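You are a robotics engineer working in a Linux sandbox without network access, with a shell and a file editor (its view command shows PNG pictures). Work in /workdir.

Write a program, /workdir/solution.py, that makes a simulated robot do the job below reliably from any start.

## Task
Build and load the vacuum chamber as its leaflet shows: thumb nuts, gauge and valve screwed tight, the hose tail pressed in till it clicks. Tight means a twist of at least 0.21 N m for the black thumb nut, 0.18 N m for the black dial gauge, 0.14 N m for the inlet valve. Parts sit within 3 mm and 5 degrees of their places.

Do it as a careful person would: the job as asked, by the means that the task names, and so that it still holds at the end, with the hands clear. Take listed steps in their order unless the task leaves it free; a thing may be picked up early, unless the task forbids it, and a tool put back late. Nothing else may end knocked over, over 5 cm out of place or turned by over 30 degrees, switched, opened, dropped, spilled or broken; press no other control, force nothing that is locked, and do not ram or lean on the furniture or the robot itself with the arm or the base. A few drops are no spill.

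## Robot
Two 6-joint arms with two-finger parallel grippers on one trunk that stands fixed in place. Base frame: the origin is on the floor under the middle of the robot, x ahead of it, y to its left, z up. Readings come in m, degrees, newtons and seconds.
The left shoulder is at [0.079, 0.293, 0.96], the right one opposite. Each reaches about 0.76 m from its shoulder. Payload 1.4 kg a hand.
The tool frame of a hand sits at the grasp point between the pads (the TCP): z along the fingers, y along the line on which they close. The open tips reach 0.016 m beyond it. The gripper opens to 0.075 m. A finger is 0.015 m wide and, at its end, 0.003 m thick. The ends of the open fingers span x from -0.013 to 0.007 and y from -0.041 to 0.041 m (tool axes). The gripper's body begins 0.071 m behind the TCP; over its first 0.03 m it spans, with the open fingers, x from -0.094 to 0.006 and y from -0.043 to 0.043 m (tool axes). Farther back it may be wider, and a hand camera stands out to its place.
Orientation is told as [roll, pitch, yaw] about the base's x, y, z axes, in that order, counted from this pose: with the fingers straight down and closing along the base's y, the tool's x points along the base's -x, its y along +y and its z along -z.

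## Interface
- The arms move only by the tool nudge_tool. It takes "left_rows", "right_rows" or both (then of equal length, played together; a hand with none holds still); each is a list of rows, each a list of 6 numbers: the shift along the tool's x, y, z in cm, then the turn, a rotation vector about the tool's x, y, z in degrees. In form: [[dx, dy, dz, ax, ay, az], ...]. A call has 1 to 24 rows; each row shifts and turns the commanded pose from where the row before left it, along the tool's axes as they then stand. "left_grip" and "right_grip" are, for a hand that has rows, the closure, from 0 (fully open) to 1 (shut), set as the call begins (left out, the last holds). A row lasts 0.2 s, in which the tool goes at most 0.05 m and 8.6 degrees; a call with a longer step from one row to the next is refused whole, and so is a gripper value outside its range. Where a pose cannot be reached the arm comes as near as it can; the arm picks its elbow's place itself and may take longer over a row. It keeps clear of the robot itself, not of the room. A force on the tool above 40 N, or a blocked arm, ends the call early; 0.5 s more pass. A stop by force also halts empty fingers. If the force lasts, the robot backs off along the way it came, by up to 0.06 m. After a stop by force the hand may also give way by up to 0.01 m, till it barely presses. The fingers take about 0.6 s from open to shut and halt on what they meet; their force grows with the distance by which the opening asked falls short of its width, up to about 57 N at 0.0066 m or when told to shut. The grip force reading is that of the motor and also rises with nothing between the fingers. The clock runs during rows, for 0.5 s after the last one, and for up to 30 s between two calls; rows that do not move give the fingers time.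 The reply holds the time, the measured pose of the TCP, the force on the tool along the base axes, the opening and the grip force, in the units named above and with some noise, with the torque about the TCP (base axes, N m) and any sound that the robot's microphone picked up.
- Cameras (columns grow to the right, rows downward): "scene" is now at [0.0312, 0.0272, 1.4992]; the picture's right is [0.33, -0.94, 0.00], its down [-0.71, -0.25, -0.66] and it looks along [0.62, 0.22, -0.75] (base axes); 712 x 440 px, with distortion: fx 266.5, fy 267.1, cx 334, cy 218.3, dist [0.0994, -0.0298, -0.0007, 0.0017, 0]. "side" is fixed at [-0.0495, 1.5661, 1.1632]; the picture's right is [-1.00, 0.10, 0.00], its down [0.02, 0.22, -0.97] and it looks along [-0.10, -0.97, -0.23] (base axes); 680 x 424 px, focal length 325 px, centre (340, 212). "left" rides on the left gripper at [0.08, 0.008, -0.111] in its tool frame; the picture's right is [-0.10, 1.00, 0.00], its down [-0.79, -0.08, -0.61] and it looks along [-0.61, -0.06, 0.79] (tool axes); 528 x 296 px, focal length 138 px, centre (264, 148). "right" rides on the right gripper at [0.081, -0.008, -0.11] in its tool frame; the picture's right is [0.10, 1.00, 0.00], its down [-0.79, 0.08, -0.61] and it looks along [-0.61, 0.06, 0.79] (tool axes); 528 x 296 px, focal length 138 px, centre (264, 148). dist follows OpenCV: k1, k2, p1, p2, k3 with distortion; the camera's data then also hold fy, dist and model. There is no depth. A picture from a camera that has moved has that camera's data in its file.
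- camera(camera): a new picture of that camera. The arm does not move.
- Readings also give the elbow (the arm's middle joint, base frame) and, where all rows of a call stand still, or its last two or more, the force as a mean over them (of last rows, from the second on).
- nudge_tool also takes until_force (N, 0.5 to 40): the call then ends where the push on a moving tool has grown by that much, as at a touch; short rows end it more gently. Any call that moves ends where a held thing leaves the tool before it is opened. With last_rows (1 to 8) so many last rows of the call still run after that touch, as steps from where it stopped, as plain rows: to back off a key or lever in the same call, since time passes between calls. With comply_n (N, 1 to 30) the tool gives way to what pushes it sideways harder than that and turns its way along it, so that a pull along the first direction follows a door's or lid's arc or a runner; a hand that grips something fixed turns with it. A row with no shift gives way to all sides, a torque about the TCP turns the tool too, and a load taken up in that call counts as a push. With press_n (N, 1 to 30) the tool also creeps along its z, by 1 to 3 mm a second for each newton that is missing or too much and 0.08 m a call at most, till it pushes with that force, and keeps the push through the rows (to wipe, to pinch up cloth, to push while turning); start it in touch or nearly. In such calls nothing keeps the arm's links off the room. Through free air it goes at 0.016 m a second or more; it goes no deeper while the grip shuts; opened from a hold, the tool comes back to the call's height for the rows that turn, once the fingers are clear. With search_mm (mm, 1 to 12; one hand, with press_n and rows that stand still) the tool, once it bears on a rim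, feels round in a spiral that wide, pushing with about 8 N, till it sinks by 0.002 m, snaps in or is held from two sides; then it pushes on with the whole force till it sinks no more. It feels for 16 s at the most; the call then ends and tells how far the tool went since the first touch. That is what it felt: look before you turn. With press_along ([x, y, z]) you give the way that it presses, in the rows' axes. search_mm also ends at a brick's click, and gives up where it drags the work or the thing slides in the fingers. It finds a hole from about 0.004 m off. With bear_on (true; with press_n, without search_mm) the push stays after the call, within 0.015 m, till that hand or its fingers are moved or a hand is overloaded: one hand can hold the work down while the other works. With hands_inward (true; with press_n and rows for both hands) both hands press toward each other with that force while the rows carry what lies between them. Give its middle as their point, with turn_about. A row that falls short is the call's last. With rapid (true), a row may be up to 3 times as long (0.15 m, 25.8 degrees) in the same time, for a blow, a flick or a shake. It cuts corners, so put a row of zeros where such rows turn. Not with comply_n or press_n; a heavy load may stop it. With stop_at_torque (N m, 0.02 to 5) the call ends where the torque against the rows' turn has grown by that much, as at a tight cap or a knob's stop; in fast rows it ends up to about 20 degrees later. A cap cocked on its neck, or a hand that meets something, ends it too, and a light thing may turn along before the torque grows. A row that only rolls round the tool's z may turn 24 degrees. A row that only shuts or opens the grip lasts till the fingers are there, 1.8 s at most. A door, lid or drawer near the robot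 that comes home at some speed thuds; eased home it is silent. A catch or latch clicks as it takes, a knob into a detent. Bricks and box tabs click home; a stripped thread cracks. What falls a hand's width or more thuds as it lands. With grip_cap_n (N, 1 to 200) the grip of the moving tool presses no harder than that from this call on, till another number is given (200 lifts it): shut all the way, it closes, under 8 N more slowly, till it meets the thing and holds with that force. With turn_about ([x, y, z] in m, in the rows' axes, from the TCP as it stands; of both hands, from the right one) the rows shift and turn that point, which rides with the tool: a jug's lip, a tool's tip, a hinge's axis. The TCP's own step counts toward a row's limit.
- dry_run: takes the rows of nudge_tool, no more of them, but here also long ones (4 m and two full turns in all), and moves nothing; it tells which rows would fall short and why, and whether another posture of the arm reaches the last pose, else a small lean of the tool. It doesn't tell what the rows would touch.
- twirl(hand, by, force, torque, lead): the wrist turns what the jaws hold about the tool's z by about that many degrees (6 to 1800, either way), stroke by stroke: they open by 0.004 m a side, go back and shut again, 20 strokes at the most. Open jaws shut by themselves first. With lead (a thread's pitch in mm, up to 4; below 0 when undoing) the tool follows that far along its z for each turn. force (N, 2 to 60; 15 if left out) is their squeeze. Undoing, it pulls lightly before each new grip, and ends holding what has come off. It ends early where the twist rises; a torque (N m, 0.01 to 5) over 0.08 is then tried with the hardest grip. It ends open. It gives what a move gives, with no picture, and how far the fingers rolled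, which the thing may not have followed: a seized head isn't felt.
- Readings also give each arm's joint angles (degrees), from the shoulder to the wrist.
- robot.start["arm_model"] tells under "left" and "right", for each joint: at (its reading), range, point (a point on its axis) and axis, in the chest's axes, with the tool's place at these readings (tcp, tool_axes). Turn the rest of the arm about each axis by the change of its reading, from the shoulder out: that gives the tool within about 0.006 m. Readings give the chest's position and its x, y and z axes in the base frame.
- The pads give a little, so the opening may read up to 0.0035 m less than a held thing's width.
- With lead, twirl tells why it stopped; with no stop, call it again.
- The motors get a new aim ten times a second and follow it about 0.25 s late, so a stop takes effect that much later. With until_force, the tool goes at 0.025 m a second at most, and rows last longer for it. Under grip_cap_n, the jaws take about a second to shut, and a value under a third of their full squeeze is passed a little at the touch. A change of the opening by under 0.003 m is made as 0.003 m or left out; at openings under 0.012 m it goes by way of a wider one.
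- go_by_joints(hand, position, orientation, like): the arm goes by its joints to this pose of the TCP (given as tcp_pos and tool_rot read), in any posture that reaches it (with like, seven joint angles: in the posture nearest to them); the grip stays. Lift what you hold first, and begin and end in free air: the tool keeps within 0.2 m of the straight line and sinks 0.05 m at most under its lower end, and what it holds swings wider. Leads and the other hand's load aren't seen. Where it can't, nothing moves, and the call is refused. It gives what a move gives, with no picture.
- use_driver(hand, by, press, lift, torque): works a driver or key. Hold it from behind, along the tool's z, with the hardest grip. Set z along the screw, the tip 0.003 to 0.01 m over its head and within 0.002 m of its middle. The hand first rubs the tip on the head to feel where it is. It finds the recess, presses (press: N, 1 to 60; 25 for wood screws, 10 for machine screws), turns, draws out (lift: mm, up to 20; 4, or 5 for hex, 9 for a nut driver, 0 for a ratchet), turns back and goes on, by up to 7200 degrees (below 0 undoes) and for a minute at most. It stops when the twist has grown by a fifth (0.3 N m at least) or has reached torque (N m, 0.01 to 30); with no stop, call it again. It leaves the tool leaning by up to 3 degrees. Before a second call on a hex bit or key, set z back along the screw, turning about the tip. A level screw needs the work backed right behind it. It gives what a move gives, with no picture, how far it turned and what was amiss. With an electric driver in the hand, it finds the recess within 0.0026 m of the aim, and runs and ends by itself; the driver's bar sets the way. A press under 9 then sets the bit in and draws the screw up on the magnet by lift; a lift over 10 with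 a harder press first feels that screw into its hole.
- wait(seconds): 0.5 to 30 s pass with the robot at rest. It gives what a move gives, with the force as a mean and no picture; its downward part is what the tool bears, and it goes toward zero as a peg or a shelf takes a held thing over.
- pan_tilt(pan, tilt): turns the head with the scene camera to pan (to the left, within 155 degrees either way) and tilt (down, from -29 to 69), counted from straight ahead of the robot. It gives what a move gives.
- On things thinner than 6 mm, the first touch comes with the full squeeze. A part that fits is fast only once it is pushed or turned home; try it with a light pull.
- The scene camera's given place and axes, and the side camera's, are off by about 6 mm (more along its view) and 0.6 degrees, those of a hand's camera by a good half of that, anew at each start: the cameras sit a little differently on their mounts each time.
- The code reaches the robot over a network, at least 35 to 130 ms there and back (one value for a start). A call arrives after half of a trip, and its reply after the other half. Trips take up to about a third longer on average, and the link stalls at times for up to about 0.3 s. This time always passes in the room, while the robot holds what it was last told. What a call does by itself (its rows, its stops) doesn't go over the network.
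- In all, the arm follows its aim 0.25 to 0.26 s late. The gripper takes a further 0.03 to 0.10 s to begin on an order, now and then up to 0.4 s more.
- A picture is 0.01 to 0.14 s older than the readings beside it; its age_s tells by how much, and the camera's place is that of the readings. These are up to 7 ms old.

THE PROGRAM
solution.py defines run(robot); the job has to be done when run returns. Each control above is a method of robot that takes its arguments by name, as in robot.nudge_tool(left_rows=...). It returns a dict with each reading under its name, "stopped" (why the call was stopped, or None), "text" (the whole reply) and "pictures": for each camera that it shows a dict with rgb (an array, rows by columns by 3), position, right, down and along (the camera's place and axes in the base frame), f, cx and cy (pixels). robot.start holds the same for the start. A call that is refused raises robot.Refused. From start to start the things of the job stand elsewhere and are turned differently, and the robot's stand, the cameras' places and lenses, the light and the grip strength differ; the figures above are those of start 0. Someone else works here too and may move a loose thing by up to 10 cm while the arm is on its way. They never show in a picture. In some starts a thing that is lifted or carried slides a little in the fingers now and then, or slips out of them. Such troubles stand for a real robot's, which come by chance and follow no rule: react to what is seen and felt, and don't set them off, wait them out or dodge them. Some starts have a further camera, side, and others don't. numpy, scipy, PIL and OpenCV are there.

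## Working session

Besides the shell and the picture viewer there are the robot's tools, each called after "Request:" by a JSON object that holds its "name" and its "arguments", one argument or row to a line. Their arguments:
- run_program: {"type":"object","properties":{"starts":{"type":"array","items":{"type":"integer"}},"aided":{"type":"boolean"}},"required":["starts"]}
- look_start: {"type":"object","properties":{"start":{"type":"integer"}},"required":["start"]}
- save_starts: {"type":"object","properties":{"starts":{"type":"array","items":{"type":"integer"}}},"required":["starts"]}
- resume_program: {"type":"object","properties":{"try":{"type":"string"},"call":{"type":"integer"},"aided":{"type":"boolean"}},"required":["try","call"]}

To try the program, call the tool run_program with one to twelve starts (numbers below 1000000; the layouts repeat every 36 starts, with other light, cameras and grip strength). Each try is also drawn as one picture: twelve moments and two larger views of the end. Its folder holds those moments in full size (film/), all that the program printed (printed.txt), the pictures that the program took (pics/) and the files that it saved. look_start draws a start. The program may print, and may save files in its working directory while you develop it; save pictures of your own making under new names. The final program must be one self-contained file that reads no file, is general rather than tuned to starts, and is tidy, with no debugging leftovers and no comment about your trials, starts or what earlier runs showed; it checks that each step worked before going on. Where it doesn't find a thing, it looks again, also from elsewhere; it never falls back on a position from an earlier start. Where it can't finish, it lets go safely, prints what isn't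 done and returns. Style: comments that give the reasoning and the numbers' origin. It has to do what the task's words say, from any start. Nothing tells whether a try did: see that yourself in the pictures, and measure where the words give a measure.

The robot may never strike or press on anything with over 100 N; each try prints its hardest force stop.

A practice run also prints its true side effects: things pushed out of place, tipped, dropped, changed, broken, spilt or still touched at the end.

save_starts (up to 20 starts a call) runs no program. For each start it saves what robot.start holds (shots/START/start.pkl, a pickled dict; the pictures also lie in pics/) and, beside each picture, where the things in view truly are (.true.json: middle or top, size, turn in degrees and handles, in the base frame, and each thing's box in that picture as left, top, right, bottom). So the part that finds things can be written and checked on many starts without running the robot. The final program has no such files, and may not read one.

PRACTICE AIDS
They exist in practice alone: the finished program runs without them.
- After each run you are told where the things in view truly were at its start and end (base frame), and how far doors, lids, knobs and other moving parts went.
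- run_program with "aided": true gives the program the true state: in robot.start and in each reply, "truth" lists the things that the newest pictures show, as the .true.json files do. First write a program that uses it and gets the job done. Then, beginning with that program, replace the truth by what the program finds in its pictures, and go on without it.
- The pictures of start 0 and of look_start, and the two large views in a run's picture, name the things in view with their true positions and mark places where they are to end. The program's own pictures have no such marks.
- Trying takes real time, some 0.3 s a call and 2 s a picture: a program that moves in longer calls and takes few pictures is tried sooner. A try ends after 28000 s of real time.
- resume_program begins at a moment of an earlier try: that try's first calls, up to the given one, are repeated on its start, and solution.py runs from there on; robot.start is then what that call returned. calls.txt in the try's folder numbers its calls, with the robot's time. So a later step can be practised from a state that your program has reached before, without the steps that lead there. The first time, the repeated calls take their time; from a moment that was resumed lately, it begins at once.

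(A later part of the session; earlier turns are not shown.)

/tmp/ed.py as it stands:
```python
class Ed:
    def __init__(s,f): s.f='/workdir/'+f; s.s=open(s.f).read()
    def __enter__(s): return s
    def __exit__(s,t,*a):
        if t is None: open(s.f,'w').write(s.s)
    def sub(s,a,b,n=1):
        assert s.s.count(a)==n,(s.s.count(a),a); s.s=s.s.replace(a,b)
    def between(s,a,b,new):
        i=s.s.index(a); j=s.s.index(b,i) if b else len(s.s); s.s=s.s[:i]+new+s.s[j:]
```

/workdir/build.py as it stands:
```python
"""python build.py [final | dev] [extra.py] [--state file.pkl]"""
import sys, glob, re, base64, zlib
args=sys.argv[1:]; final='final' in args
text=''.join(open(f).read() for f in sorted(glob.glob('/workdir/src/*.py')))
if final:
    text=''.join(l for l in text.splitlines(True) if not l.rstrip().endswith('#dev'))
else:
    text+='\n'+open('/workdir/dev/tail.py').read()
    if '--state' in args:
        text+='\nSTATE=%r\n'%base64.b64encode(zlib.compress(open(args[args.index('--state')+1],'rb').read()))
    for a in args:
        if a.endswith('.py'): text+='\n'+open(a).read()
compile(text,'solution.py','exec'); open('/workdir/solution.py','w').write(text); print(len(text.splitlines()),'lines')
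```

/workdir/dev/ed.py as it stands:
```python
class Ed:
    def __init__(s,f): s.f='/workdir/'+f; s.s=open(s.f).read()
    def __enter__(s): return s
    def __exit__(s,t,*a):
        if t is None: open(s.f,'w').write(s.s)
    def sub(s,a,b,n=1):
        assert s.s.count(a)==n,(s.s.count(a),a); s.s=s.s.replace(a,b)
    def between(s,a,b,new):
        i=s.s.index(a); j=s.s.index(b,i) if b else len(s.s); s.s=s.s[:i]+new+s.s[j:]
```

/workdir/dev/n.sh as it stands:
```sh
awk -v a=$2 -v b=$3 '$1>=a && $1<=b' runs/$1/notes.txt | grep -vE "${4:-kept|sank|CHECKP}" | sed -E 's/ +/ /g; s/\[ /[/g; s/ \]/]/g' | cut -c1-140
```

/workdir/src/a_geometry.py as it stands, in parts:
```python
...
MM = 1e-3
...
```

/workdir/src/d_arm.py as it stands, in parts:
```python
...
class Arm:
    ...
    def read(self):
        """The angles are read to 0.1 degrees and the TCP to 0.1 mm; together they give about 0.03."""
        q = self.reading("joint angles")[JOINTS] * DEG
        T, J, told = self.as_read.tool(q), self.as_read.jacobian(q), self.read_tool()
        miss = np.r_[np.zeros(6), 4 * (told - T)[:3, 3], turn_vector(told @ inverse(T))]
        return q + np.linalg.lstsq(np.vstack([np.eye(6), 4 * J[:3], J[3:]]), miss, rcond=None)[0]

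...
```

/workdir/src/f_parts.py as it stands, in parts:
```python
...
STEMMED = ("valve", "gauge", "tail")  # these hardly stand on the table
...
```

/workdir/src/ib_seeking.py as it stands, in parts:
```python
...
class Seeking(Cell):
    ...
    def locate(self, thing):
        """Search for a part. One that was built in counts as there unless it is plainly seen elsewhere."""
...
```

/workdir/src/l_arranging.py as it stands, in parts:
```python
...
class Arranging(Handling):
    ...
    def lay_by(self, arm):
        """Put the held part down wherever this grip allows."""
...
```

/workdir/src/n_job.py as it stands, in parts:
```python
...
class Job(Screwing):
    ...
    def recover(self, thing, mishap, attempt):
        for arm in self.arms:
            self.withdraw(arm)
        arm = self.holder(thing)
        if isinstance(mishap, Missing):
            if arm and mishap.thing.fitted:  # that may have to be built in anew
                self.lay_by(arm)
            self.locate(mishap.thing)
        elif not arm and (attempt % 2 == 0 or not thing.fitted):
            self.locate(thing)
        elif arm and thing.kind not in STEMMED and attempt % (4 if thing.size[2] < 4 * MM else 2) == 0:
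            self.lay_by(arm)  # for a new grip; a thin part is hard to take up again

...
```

```bash
cd /workdir && cat > /tmp/e5.py <<'EOF'
exec(open('dev/ed.py').read())
with Ed('src/n_job.py') as e:
    e.sub('''        elif arm and thing.kind not in STEMMED and attempt % (4 if thing.size[2] < 4 * MM else 2) == 0:
''','''        elif arm and arm.grasp.rough:  # it may not lie in the fingers as it seemed to
            self.lay_by(arm)
            self.locate(thing)
        elif arm and thing.kind not in STEMMED and attempt % (4 if thing.size[2] < 4 * MM else 2) == 0:
''')
    e.sub("elif arm and arm.grasp.rough:","elif arm and arm.grasp.rough and attempt % 2 == 0:")
EOF
python /tmp/e5.py; python build.py dev/full.py; cat dev/mock.py | tail -12; bash dev/n.sh 043_start77 615 632 "stops so|anchor" | cut -c1-170; bash dev/n.sh 043_start82 312 326 "stops so|anchor" | cut -c1-170
```

```text
3340 lines
Outline.best_slide=lambda s,T,r:(np.zeros(3),1)
def survey(s):
    c=load_state('fake',S); s.things,s.front,s.left_end=c.things,c.front,c.left_end
    for a in s.arms: s.park(a)
Cell.survey=survey; Seeking.locate=lambda s,t: None
def save_log(): pass
_note=note
def note(*a):
    if '-v' in sys.argv or (str(a[0])+' .').split()[0] in('GAVE','FAILED','Traceback','wall','DRAG','ASIDE','no'): _note(N[0],*a)
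for a in sys.argv[2:]:
    if a.endswith('.py'): exec(open(a).read())
run(Robot()); print('calls',N[0],'sim s',round(N[1]))
 617 sight nut [-4.19 3.24 -1.49] -0.00 0.85 0.80
 619 sight nut [1.5 0.15 -2.31] 0.00 0.67 0.81
 620 jogged [0.83 0.42 -0.] [0.48 0.74 -0.]
 621 jogged [0.48 0.74 -0.] [-1.14 -0.16 -0.]
 622 jogged [-1.14 -0.16 -0.] [-1.86 -0.03 -0.]
 623 jogged [-1.86 -0.03 -0.] [-0.65 -0.01 -0.]
 624 sank -16.57 3.61 0.52
 625 sank -3.61 5.10 0.52
 626 sank -5.10 4.42 0.52
 627 sank -4.42 4.28 0.52
 627 at grasp [4.72 -2.78 4.28] [-0.35 -0.94 0.1]
 627 FAILED the fingers do not get round the nut
 627 CHECKPOINT failed nut wall 2110 clock 1295.10
 630 watch 4.08 True [-118.86 76.16 70.72]
 631 watch 1.86 False [-213.72 -53.56 210.]
 313 sight tube [-0.69 -0.36 0.07] 0.00 0.72 0.98
 315 sight tube [-0.03 0.75 -0.31] 0.00 0.72 0.95
 316 jogged [-1.39 0.58 -0.] [1.14 -0.46 -0.]
 317 jogged [1.14 -0.46 -0.] [0.75 -0.34 -0.]
 318 jogged [0.75 -0.34 -0.] [0.74 -0.1 -0.]
 319 sank -8.38 1.90 0.68
 320 sank -1.90 2.00 0.68
 321 sank -2.00 -6.36 0.68
 321 at grasp [-2.38 -0.09 -6.36] [-0.13 0.93 0.16]
 321 FAILED the fingers do not get round the tube
 321 CHECKPOINT failed tube wall 832 clock 621.90
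 326 watch 3.17 False [-39.61 -66.34 249.72]
```

```bash
cd /workdir && cat src/d_arm.py
```

```text
# ---------------------------------------------------------------------------
# One arm: its true pose, and moves that allow for its soft, sticky joints.
# A joint is a spring with dry friction: it trails its aim by a fixed angle while
# it slides and stands still inside that band. So the rows are worked out in joint
# space, with the aim led by that angle, and end with the aim in the band's middle.
# ---------------------------------------------------------------------------

# These figures are fitted to aims and readings of moves through free air.
TRAIL = np.array([0.59, 0.66, 0.48, 1.04, 1.02, 0.77]) * DEG  # aim minus reading, sliding without load
TRAIL_GROWTH = np.array([0, 0.124, 0.109, 0.24, 0, 0]) * DEG  # per N m of load
SAG = np.array([0, 0.031, 0.042, 0.1, 0, 0]) * DEG  # per N m of the arm's own weight
DRAG = np.array([0.2, 0.2, 0.2, 1.0, 1.0, 1.0])  # viscous lag, in rows
STIFFNESS = np.array([80.0, 80, 80, 10, 10, 10])  # N m / rad
FLEX = np.array([0, 0, 0, 0.35, 0.6, 0.6]) * DEG  # bend past the encoder, per N m
WEIGHTS = {"tube": 2.07, "lid": 2.9, "sinker": 1.35, "gauge": 0.85, "valve": 1.1, "red gasket": 0.35}  # N
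FULL_OPENING = 75 * MM
ROW_SHIFT, ROW_TURN, CALL_ROWS = 0.049, 8.4 * DEG, 24  # just inside the limits of nudge_tool
ROW_UNITS = np.repeat([0.01, DEG], 3)


class Link:
    """The robot's calls, keeping the newest readings and the sounds heard."""

    def __init__(self, robot):
        self.robot, self.readings, self.sounds = robot, dict(robot.start), ""

    def call(self, name, **arguments):
        try:
            reply = getattr(self.robot, name)(**arguments)
        except self.robot.Refused as refusal:
            raise Failed(f"{name} was refused: {refusal}") from None
        self.readings.update(reply)
        self.sounds += str(reply.get("heard") or "")
        return reply

    def heard(self, *words):
        """Whether there was such a sound since this was last asked."""
        sounds, self.sounds = self.sounds, ""
        return any(word in sounds for word in words)


class Arm:
    def __init__(self, link, side):
        self.link, self.side, self.chain, self.as_read = link, side, Chain(side), Chain(side)
        self.offsets, self.flex = np.zeros(6), FLEX.copy()  # true minus read joint angles; see Calibration
        self.aim, self.astray = self.read(), True  # the joint angles aimed at; whether that is only a guess
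        self.mount = inverse(self.chain.tool(self.aim)) @ View(link.readings["pictures"][side]).T
        self.left_over = np.eye(4)  # from the pose that the rows add up to, to that of the aim
        self.trail, self.slides = TRAIL.copy(), np.zeros(6)  # as this arm has it; from how many slides that is known
        self.kick = np.full((6, 2), 0.3 * DEG)  # how far past its band a pulse just frees a joint, each way
        self.closure, self.held, self.grasp = 0.0, None, None
        self.corrections = {}  # by kind of anchor: the last one that its camera needed
        self.in_hand = self.as_taken = np.eye(4)  # the held part in the tool's axes: now, and when gripped

    def reading(self, name):
        return np.array(self.link.readings[f"{self.side}_{name}"])

    def read_tool(self):
        axes = Rotation.from_euler("xyz", self.reading("tool_rot"), degrees=True).as_matrix() @ FINGERS_DOWN
        return pose(axes, self.reading("tcp_pos"))

    def read(self):
        """The angles are read to 0.1 degrees and the TCP to 0.1 mm; together they give about 0.03."""
        q = self.reading("joint angles")[JOINTS] * DEG
        T, J, told = self.as_read.tool(q), self.as_read.jacobian(q), self.read_tool()
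        miss = np.r_[np.zeros(6), 4 * (told - T)[:3, 3], turn_vector(told @ inverse(T))]
        return q + np.linalg.lstsq(np.vstack([np.eye(6), 4 * J[:3], J[3:]]), miss, rcond=None)[0]

    def error(self, q):
        return self.offsets + self.flex * self.chain.loads(q)

    @property
    def q(self):
        read = self.read()
        return read + self.error(read)

    @property
    def tool(self):
        return self.chain.tool(self.q)

    @property
    def opening(self):
        return float(self.reading("opening"))

    @property
    def frame(self):
        return self.in_hand if self.held else np.eye(4)

    @property
    def part(self):
        return self.tool @ self.frame

    @property
    def holds(self):
        return self.held is not None and self.opening > max(1 * MM, self.grasp.width - 5 * MM)

    @property
    def at_ease(self):
        return np.abs(self.aim - self.neutral(self.read())).max() < 0.8 * DEG

    def room(self, q):
        """The least angle between true joint angles and the ends of their ranges; -1 if unreachable."""
        read = q - self.offsets
        room = np.minimum(read - LOWEST, HIGHEST - read)
        room[..., 2] -= 20 * DEG  # the elbow is straight at 14 degrees, and of no use near there
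        return np.nan_to_num(room.min(-1), nan=-1.0)

    def send(self, aims, **options):
        """Play joint aims as rows, split where a step is too long."""
        aims = np.clip(np.vstack([self.aim, aims]), LOWEST + 0.2 * DEG, HIGHEST - 0.2 * DEG)
        aims[0], aims[:, 2] = self.aim, np.maximum(aims[:, 2], 17 * DEG)
        while True:
            poses = self.chain.tool(aims)
            steps = inverse(poses[:-1]) @ poses[1:]
            counts = np.maximum(norm(steps[:, :3, 3]) / ROW_SHIFT, norm(turn_vector(steps)) / ROW_TURN)
            counts = np.ceil(counts / (3 if options.get("rapid") else 1))
            if counts.max() <= 1:
                break
            aims = np.vstack([aims[0]] + [np.linspace(a, b, max(int(n), 1) + 1)[1:]
                                          for a, b, n in zip(aims, aims[1:], counts)])
        rows = [self.row(step) for step in steps]
        for first in range(0, len(rows), CALL_ROWS):
            reply = self.link.call("nudge_tool", **{f"{self.side}_rows": rows[first:first + CALL_ROWS],
                                                    f"{self.side}_grip": self.closure}, **options)
            if reply["stopped"] or "out of reach" in reply["text"]:
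                self.aim, self.astray = self.read(), True
                raise Failed(f"the {self.side} arm was stopped: {reply['stopped'] or 'out of reach'}")
        self.aim = aims[-1]

    def row(self, step):
        """The robot takes a row to two decimals; what that leaves over goes into the next one that moves."""
        if np.allclose(step, np.eye(4)):
            return [0.0] * 6
        step = self.left_over @ step
        row = np.round(np.r_[step[:3, 3], turn_vector(step)] / ROW_UNITS, 2)
        self.left_over = inverse(nudged(row * ROW_UNITS)) @ step
        return row.tolist()

    def realign(self):
        """After a stop the robot aims at where the arm then stood, which is not read. An absolute move sets it anew."""
        if self.astray:
            self.aim, self.astray = self.read(), False
            self.left_over = inverse(self.read_tool()) @ self.as_read.tool(self.aim)
            self.link.call("go_by_joints", hand=self.side, position=self.reading("tcp_pos").tolist(),
                           orientation=self.reading("tool_rot").tolist(), like=self.reading("joint angles").tolist())

    def band(self, read):
        """Middle and half width of the band of aims in which each joint stands still at these readings."""
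        own, load = self.chain.loads(read), np.zeros(6)
        if self.held:
            middle = apply(self.in_hand, self.held.corners.mean(0))
            load = -self.chain.jacobian(read, middle)[2] * WEIGHTS.get(self.held.kind, 0)
        return read - SAG * own - load / STIFFNESS, self.trail + TRAIL_GROWTH * np.abs(own + load)

    def neutral(self, read):
        return self.band(read)[0]

    def follow(self, path, push=None, at=(0, 0, 0), hold=2, wait=False, learn=True, **options):
        """Run along true joint angles, one a row.

        `push` is a wrench (tool on work, at a point of the tool) to build up on the way and keep,
        or several, spread evenly over the rows. With `wait`, the fingers get to their opening first.
        """
        start = self.read()
        path = np.vstack([start, path - self.error(np.asarray(path))])
        still = np.abs(path - start).max(0) < 0.1 * DEG
        path[:, still] = start[still]
        steps = np.diff(path, axis=0)
        speed = np.vstack([0 * start, (steps[:-1] + steps[1:]) / 2, 0 * start])
        way = np.zeros_like(path)
        for k in range(len(steps)):
            moving = np.clip(steps[k] / (0.03 * DEG), -1, 1)
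            way[k + 1] = np.where(np.abs(moving) < 1, np.clip(way[k] + moving, -1, 1), moving)
        way[0] = way[1]
        middles, widths = np.swapaxes([self.band(q) for q in path], 0, 1)
        aims = middles + widths * way + DRAG * speed
        aims = np.vstack([aims] + [aims[-1]] * hold)
        if push is not None:
            knots = np.array(push if np.ndim(push) == 2 else (np.zeros(6), push))
            rows = np.linspace(0, len(knots) - 1, len(aims))
            wrenches = np.column_stack([np.interp(rows, range(len(knots)), part) for part in knots.T])
            reads = [*path, *[path[-1]] * hold]
            aims = aims + [w @ self.chain.jacobian(q, at) / STIFFNESS for q, w in zip(reads, wrenches)]
        else:
            aims = np.vstack([aims, middles[-1]])
        if wait:  # a first row that stands still lasts that long; the robot takes it only from an arm at ease
            aims = np.vstack([[self.aim] if self.at_ease else [self.neutral(start)] * 3, aims])
        self.send(aims, **options)
        if push is not None or self.astray or not learn:
            return
        end = self.read()
        slid = (np.sum(steps[-4:] * way[-1], 0) > 0.2 * DEG) & (np.abs(end - start) > 0.15 * DEG)
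        slid &= np.abs(way[-1]) == 1
        # The mean of how far each joint fell short; more than half a degree is a touch, not friction.
        self.slides += slid
        self.trail += slid * way[-1] * np.clip(path[-1] - end, -0.5 * DEG, 0.5 * DEG) / (self.slides + 1.3)

    def timed(self, path, pace):
        """Rows along a joint path with a soft start and stop; `pace` is metres per row."""
        poses = self.chain.tool(path)
        steps = inverse(poses[:-1]) @ poses[1:]
        length = np.r_[0, np.cumsum(np.maximum(norm(steps[:, :3, 3]), 0.3 * norm(turn_vector(steps))) + 1e-9)]
        count = int(length[-1] / pace) + 2
        speed = np.minimum(np.minimum(np.arange(count) + 1, count - np.arange(count)), 3.0)
        at = np.cumsum(speed) / speed.sum() * length[-1]
        return np.column_stack([np.interp(at, length, joint) for joint in path.T])

    def line(self, goal, start=None, count=12):
        """Joint angles along the straight way of the tool to a pose."""
        start = self.tool if start is None else start
        share = np.linspace(0, 1, count)[:, None]
        poses = np.tile(np.eye(4), (count, 1, 1))
        poses[:, :3, 3] = start[:3, 3] + share * (goal[:3, 3] - start[:3, 3])
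        poses[:, :3, :3] = start[:3, :3] @ Rotation.from_rotvec(share * turn_vector(inverse(start) @ goal)).as_matrix()
        return self.chain.solve(poses)

    def move(self, goal, pace=0.008, **options):
        path = self.line(goal)
        if np.isnan(path).any() or self.room(path[-1]) < -0.5 * DEG:
            raise Failed(f"out of the {self.side} arm's reach")
        self.follow(self.timed(path, pace), **options)

    def rise(self, by):
        """Straight up, as far as the arm reaches. Far out the shoulder sticks hardest, so the height is checked."""
        goal = shifted(self.tool, by * EZ)
        for extra in (0, 2 * MM, 6 * MM):
            path = self.line(shifted(goal, extra * EZ))
            path = path[np.cumprod(self.room(path) > min(0, self.room(path[0]) - DEG)) > 0]
            if len(path) > 1 and goal[2, 3] - self.tool[2, 3] > min(5 * MM, by / 3):
                self.follow(self.timed(path, max(0.008, by / 12)))

    def rest(self, rows=1):
        """Put the aim in the middle of the bands where the arm stands: it then presses on nothing."""
        self.send([self.neutral(self.read())] * rows)

    def bear(self, read, point, force):
        """Aim past the posture `read`, so that a point of the tool presses with this force."""
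        aim = self.neutral(read) + force @ self.chain.jacobian(read, point)[:3] / STIFFNESS
        self.send(np.vstack([np.linspace(self.aim, aim, 5)[1:], aim, aim]))

    def set_opening(self, opening):
        """The fingers go there as the next move begins."""
        self.closure = float(np.clip(1 - opening / FULL_OPENING, 0, 1))

    def grip(self, opening, **options):
        self.set_opening(opening)
        self.send([self.aim] * 2, **options)

    # ----- fine moves of the held part's origin or, with an empty hand, of the TCP

    def swung(self, q, height):
        """Joint angles with it brought to a height by the shoulder alone."""
        q, point = q.copy(), self.frame[:3, 3]
        for _ in range(3):
            q[1] += (height - apply(self.chain.tool(q), point)[2]) / self.chain.jacobian(q, point)[2, 1]
        return q

    def dip(self, height):
        """Send it toward a height by the shoulder alone: the other joints stay stuck, so the way is known.
        It presses with about 0.4 N for each millimetre it is kept from."""
        self.follow(self.timed(np.linspace(self.q, self.swung(self.q, height), 5), 0.005), learn=False)

    def swing_to(self, height):
        """The same through free air, till it is there. A short way takes a little more, to free the joint."""
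        way = np.sign(height - self.part[2, 3])
        for extra in np.array([0, 0.7, 2, 4.5]) * MM:
            left = (height - self.part[2, 3]) * way
            if left < max((1.1 if way < 0 else 2) * MM, 0.6 * extra):
                return
            self.dip(height + way * extra)
            note("      sank", left * way * 1000, (self.part[2, 3] - height) * 1000, self.trail[1] / DEG)  #dev

    def landing(self, goal):
        """Where a dip to the height of `goal` would bring it."""
        return self.chain.tool(self.swung(self.q, goal[2, 3])) @ self.frame

    def landing_miss(self, goal):
        """Shift (x, y) and yaw from there to the goal."""
        landed = self.landing(goal)
        return np.r_[goal[:2, 3] - landed[:2, 3], turn_vector(goal @ inverse(landed))[2]]

    def jog(self, miss, lever, least):
        """One small step by `miss`; yaw counts as much as it moves a point at `lever`.

        The big joints jump by millimetres when they break free. The wrist's joints, given
        one-row pulses, step by about 0.45 of what the pulse has over their breakaway.
        """
        before, size = self.read(), 3 if lever else 2
        J = self.chain.jacobian(self.q, self.frame[:3, 3])[[0, 1, 5]] * [[1], [1], [lever]]
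        joints = max(([3, 4, 5][:size], [3, 0, 5][:size], [2, 4, 5][:size]),
                     key=lambda some: abs(np.linalg.det(J[:size, some])) * (4 if some[:2] == [3, 4] else 1))
        want, pulse, (middle, width) = np.zeros(6), np.zeros(6), self.band(before)
        want[joints] = np.linalg.solve(J[:size, joints], (miss * [1, 1, lever])[:size])
        joints = [j for j in joints if norm(J[:, j] * want[j]) > least]
        for j in joints:
            pulse[j] = np.sign(want[j]) * (width[j] + self.kick[j, int(want[j] > 0)] + 2.0 * min(abs(want[j]), DEG))
        self.send([middle + pulse, middle + np.clip(want, -0.5 * DEG, 0.5 * DEG)])
        moved = self.read() - before
        for j in joints:
            short = min(abs(want[j]), DEG) - moved[j] * np.sign(want[j])
            stuck = abs(moved[j]) < 0.06 * DEG
            self.kick[j, int(want[j] > 0)] += np.clip(0.8 * short + 0.1 * DEG * stuck, -0.4 * DEG, 0.4 * DEG)
        self.kick = np.clip(self.kick, -0.7 * width[:, None], 1.5 * width[:, None])

    def trim(self, goal, within, lever=0.0, tries=6):
        """Bring the landing miss under `within`, and keep clear of the goal's height meanwhile."""
        for _ in range(tries):
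            if norm(self.landing_miss(goal) * [1, 1, lever]) < within:
                return
            if (self.part - goal)[2, 3] < 2.5 * MM:  # the wrist lowers the tool as it steps inward
                self.swing_to(goal[2, 3] + 5 * MM)
            before = self.landing_miss(goal)  #dev
            self.jog(self.landing_miss(goal), lever, within / 2)
            note("      jogged", before * [1000, 1000, lever * 1000], self.landing_miss(goal) * [1000, 1000, lever * 1000])  #dev

    def hover(self, goal, height, aside=1.0):
        """The tool's pose from which sinking by `height` brings it to `goal`.

        That way is slanted; it is cut short where it would begin more than `aside` off the upright.
        """
        q = self.chain.solve(goal @ inverse(self.frame))
        if self.room(q) < -0.5 * DEG:
            raise Failed(f"out of the {self.side} arm's reach")
        way = self.chain.jacobian(q, self.frame[:3, 3])[:3, 1]
        height = min(height, aside * abs(way[2]) / (norm(way[:2]) + 1e-6))
        return self.chain.tool(self.swung(q, goal[2, 3] + height))

    def look(self):
        view = View(self.link.call("camera", camera=self.side)["pictures"][self.side])
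        view.arm, view.read, view.opening = self, self.read(), self.opening
        self.locate(view)
        for hull in hand_hulls(view.opening):
            view.cover(apply(inverse(self.mount), hull))
        return view

    def locate(self, view):
        view.tool = self.chain.tool(view.read + self.error(view.read))
        view.T = view.tool @ self.mount


# The finger in the tool's axes (mm), measured with both hands' cameras: at each z the
# x of its back edge and its thickness. Its front face is at x = 6, its pad is flat.
FINGER = np.array([(14.5, -9.8, 1.9), (8, -15.8, 3.1), (0, -21.6, 4.6), (-10, -28.1, 6.2),
                   (-25, -37.2, 12.4), (-45, -50.9, 20.8), (-71, -94, 24)])
FINGER_FRONT, FINGER_END = 6.0, 15.4
PAD_THICKNESS = 0.9  # the fingers look that much farther out than the opening reads
DARK = (-1, 0, 0)


def finger_outline(opening):
    wires, pad = [], opening / MM / 2 + PAD_THICKNESS
    for side in (1, -1):
        if pad > 10:
            wires.append(Wire([(x, side * pad, z) for z, x, _ in FINGER[:6]], (0, side, 0), DARK))
        wires.append(Wire([(FINGER_FRONT, side * (pad + t), z) for z, _, t in FINGER[:6]], (0, -side, 0), DARK))
        wires.append(Wire([(FINGER_FRONT, side * (pad + y), FINGER_END) for y in (0.3, 1.5)], -EZ, DARK))
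    return wires


def hand_hulls(opening):
    """Convex pieces of the hand that stand in its own camera's picture."""
    pad = opening / MM / 2 + PAD_THICKNESS
    hulls = [list(itertools.product((-94, 8), (-46, 46), (-71, -100))),
             list(itertools.product((-80, 20), (-36, 36), (-85, -135)))]
    for side, first in itertools.product((1, -1), range(len(FINGER) - 1)):
        hulls.append([(x, side * (pad + y), z + (z > 10)) for z, back, thick in FINGER[first:first + 2]
                      for x, y in ((back, 0), (FINGER_FRONT, 0), (FINGER_FRONT, thick))])
    return [np.array(hull, float) * MM for hull in hulls]


def hand_solids(opening, sign):
    """The hand as it hides things from other cameras, in the tool's axes."""
    sideways, pad = pose(turn(-90 * DEG * EX)), opening / MM / 2 + PAD_THICKNESS
    solids = [box((-95, 9), (-45, 45), (-100, -70)), Round(33, (-220, -100), at=(-44, 0)),
              box((68, 106), (8 * sign - 22, 8 * sign + 22), (-138, -100)), box((0, 70), (-10, 18), (-128, -112))]
    for (z0, back0, _), (z1, back1, thick) in ((FINGER[0], FINGER[3]), (FINGER[3], FINGER[5]), (FINGER[5], FINGER[6])):
        corners = [(back0 - 1, -z0 - 1.5), (FINGER_FRONT + 1, -z0 - 1.5), (FINGER_FRONT + 1, -z1), (back1 - 1, -z1)]
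        solids += [Prism(corners, y, frame=sideways) for y in ((pad, pad + thick), (-pad - thick, -pad))]
    return solids
```

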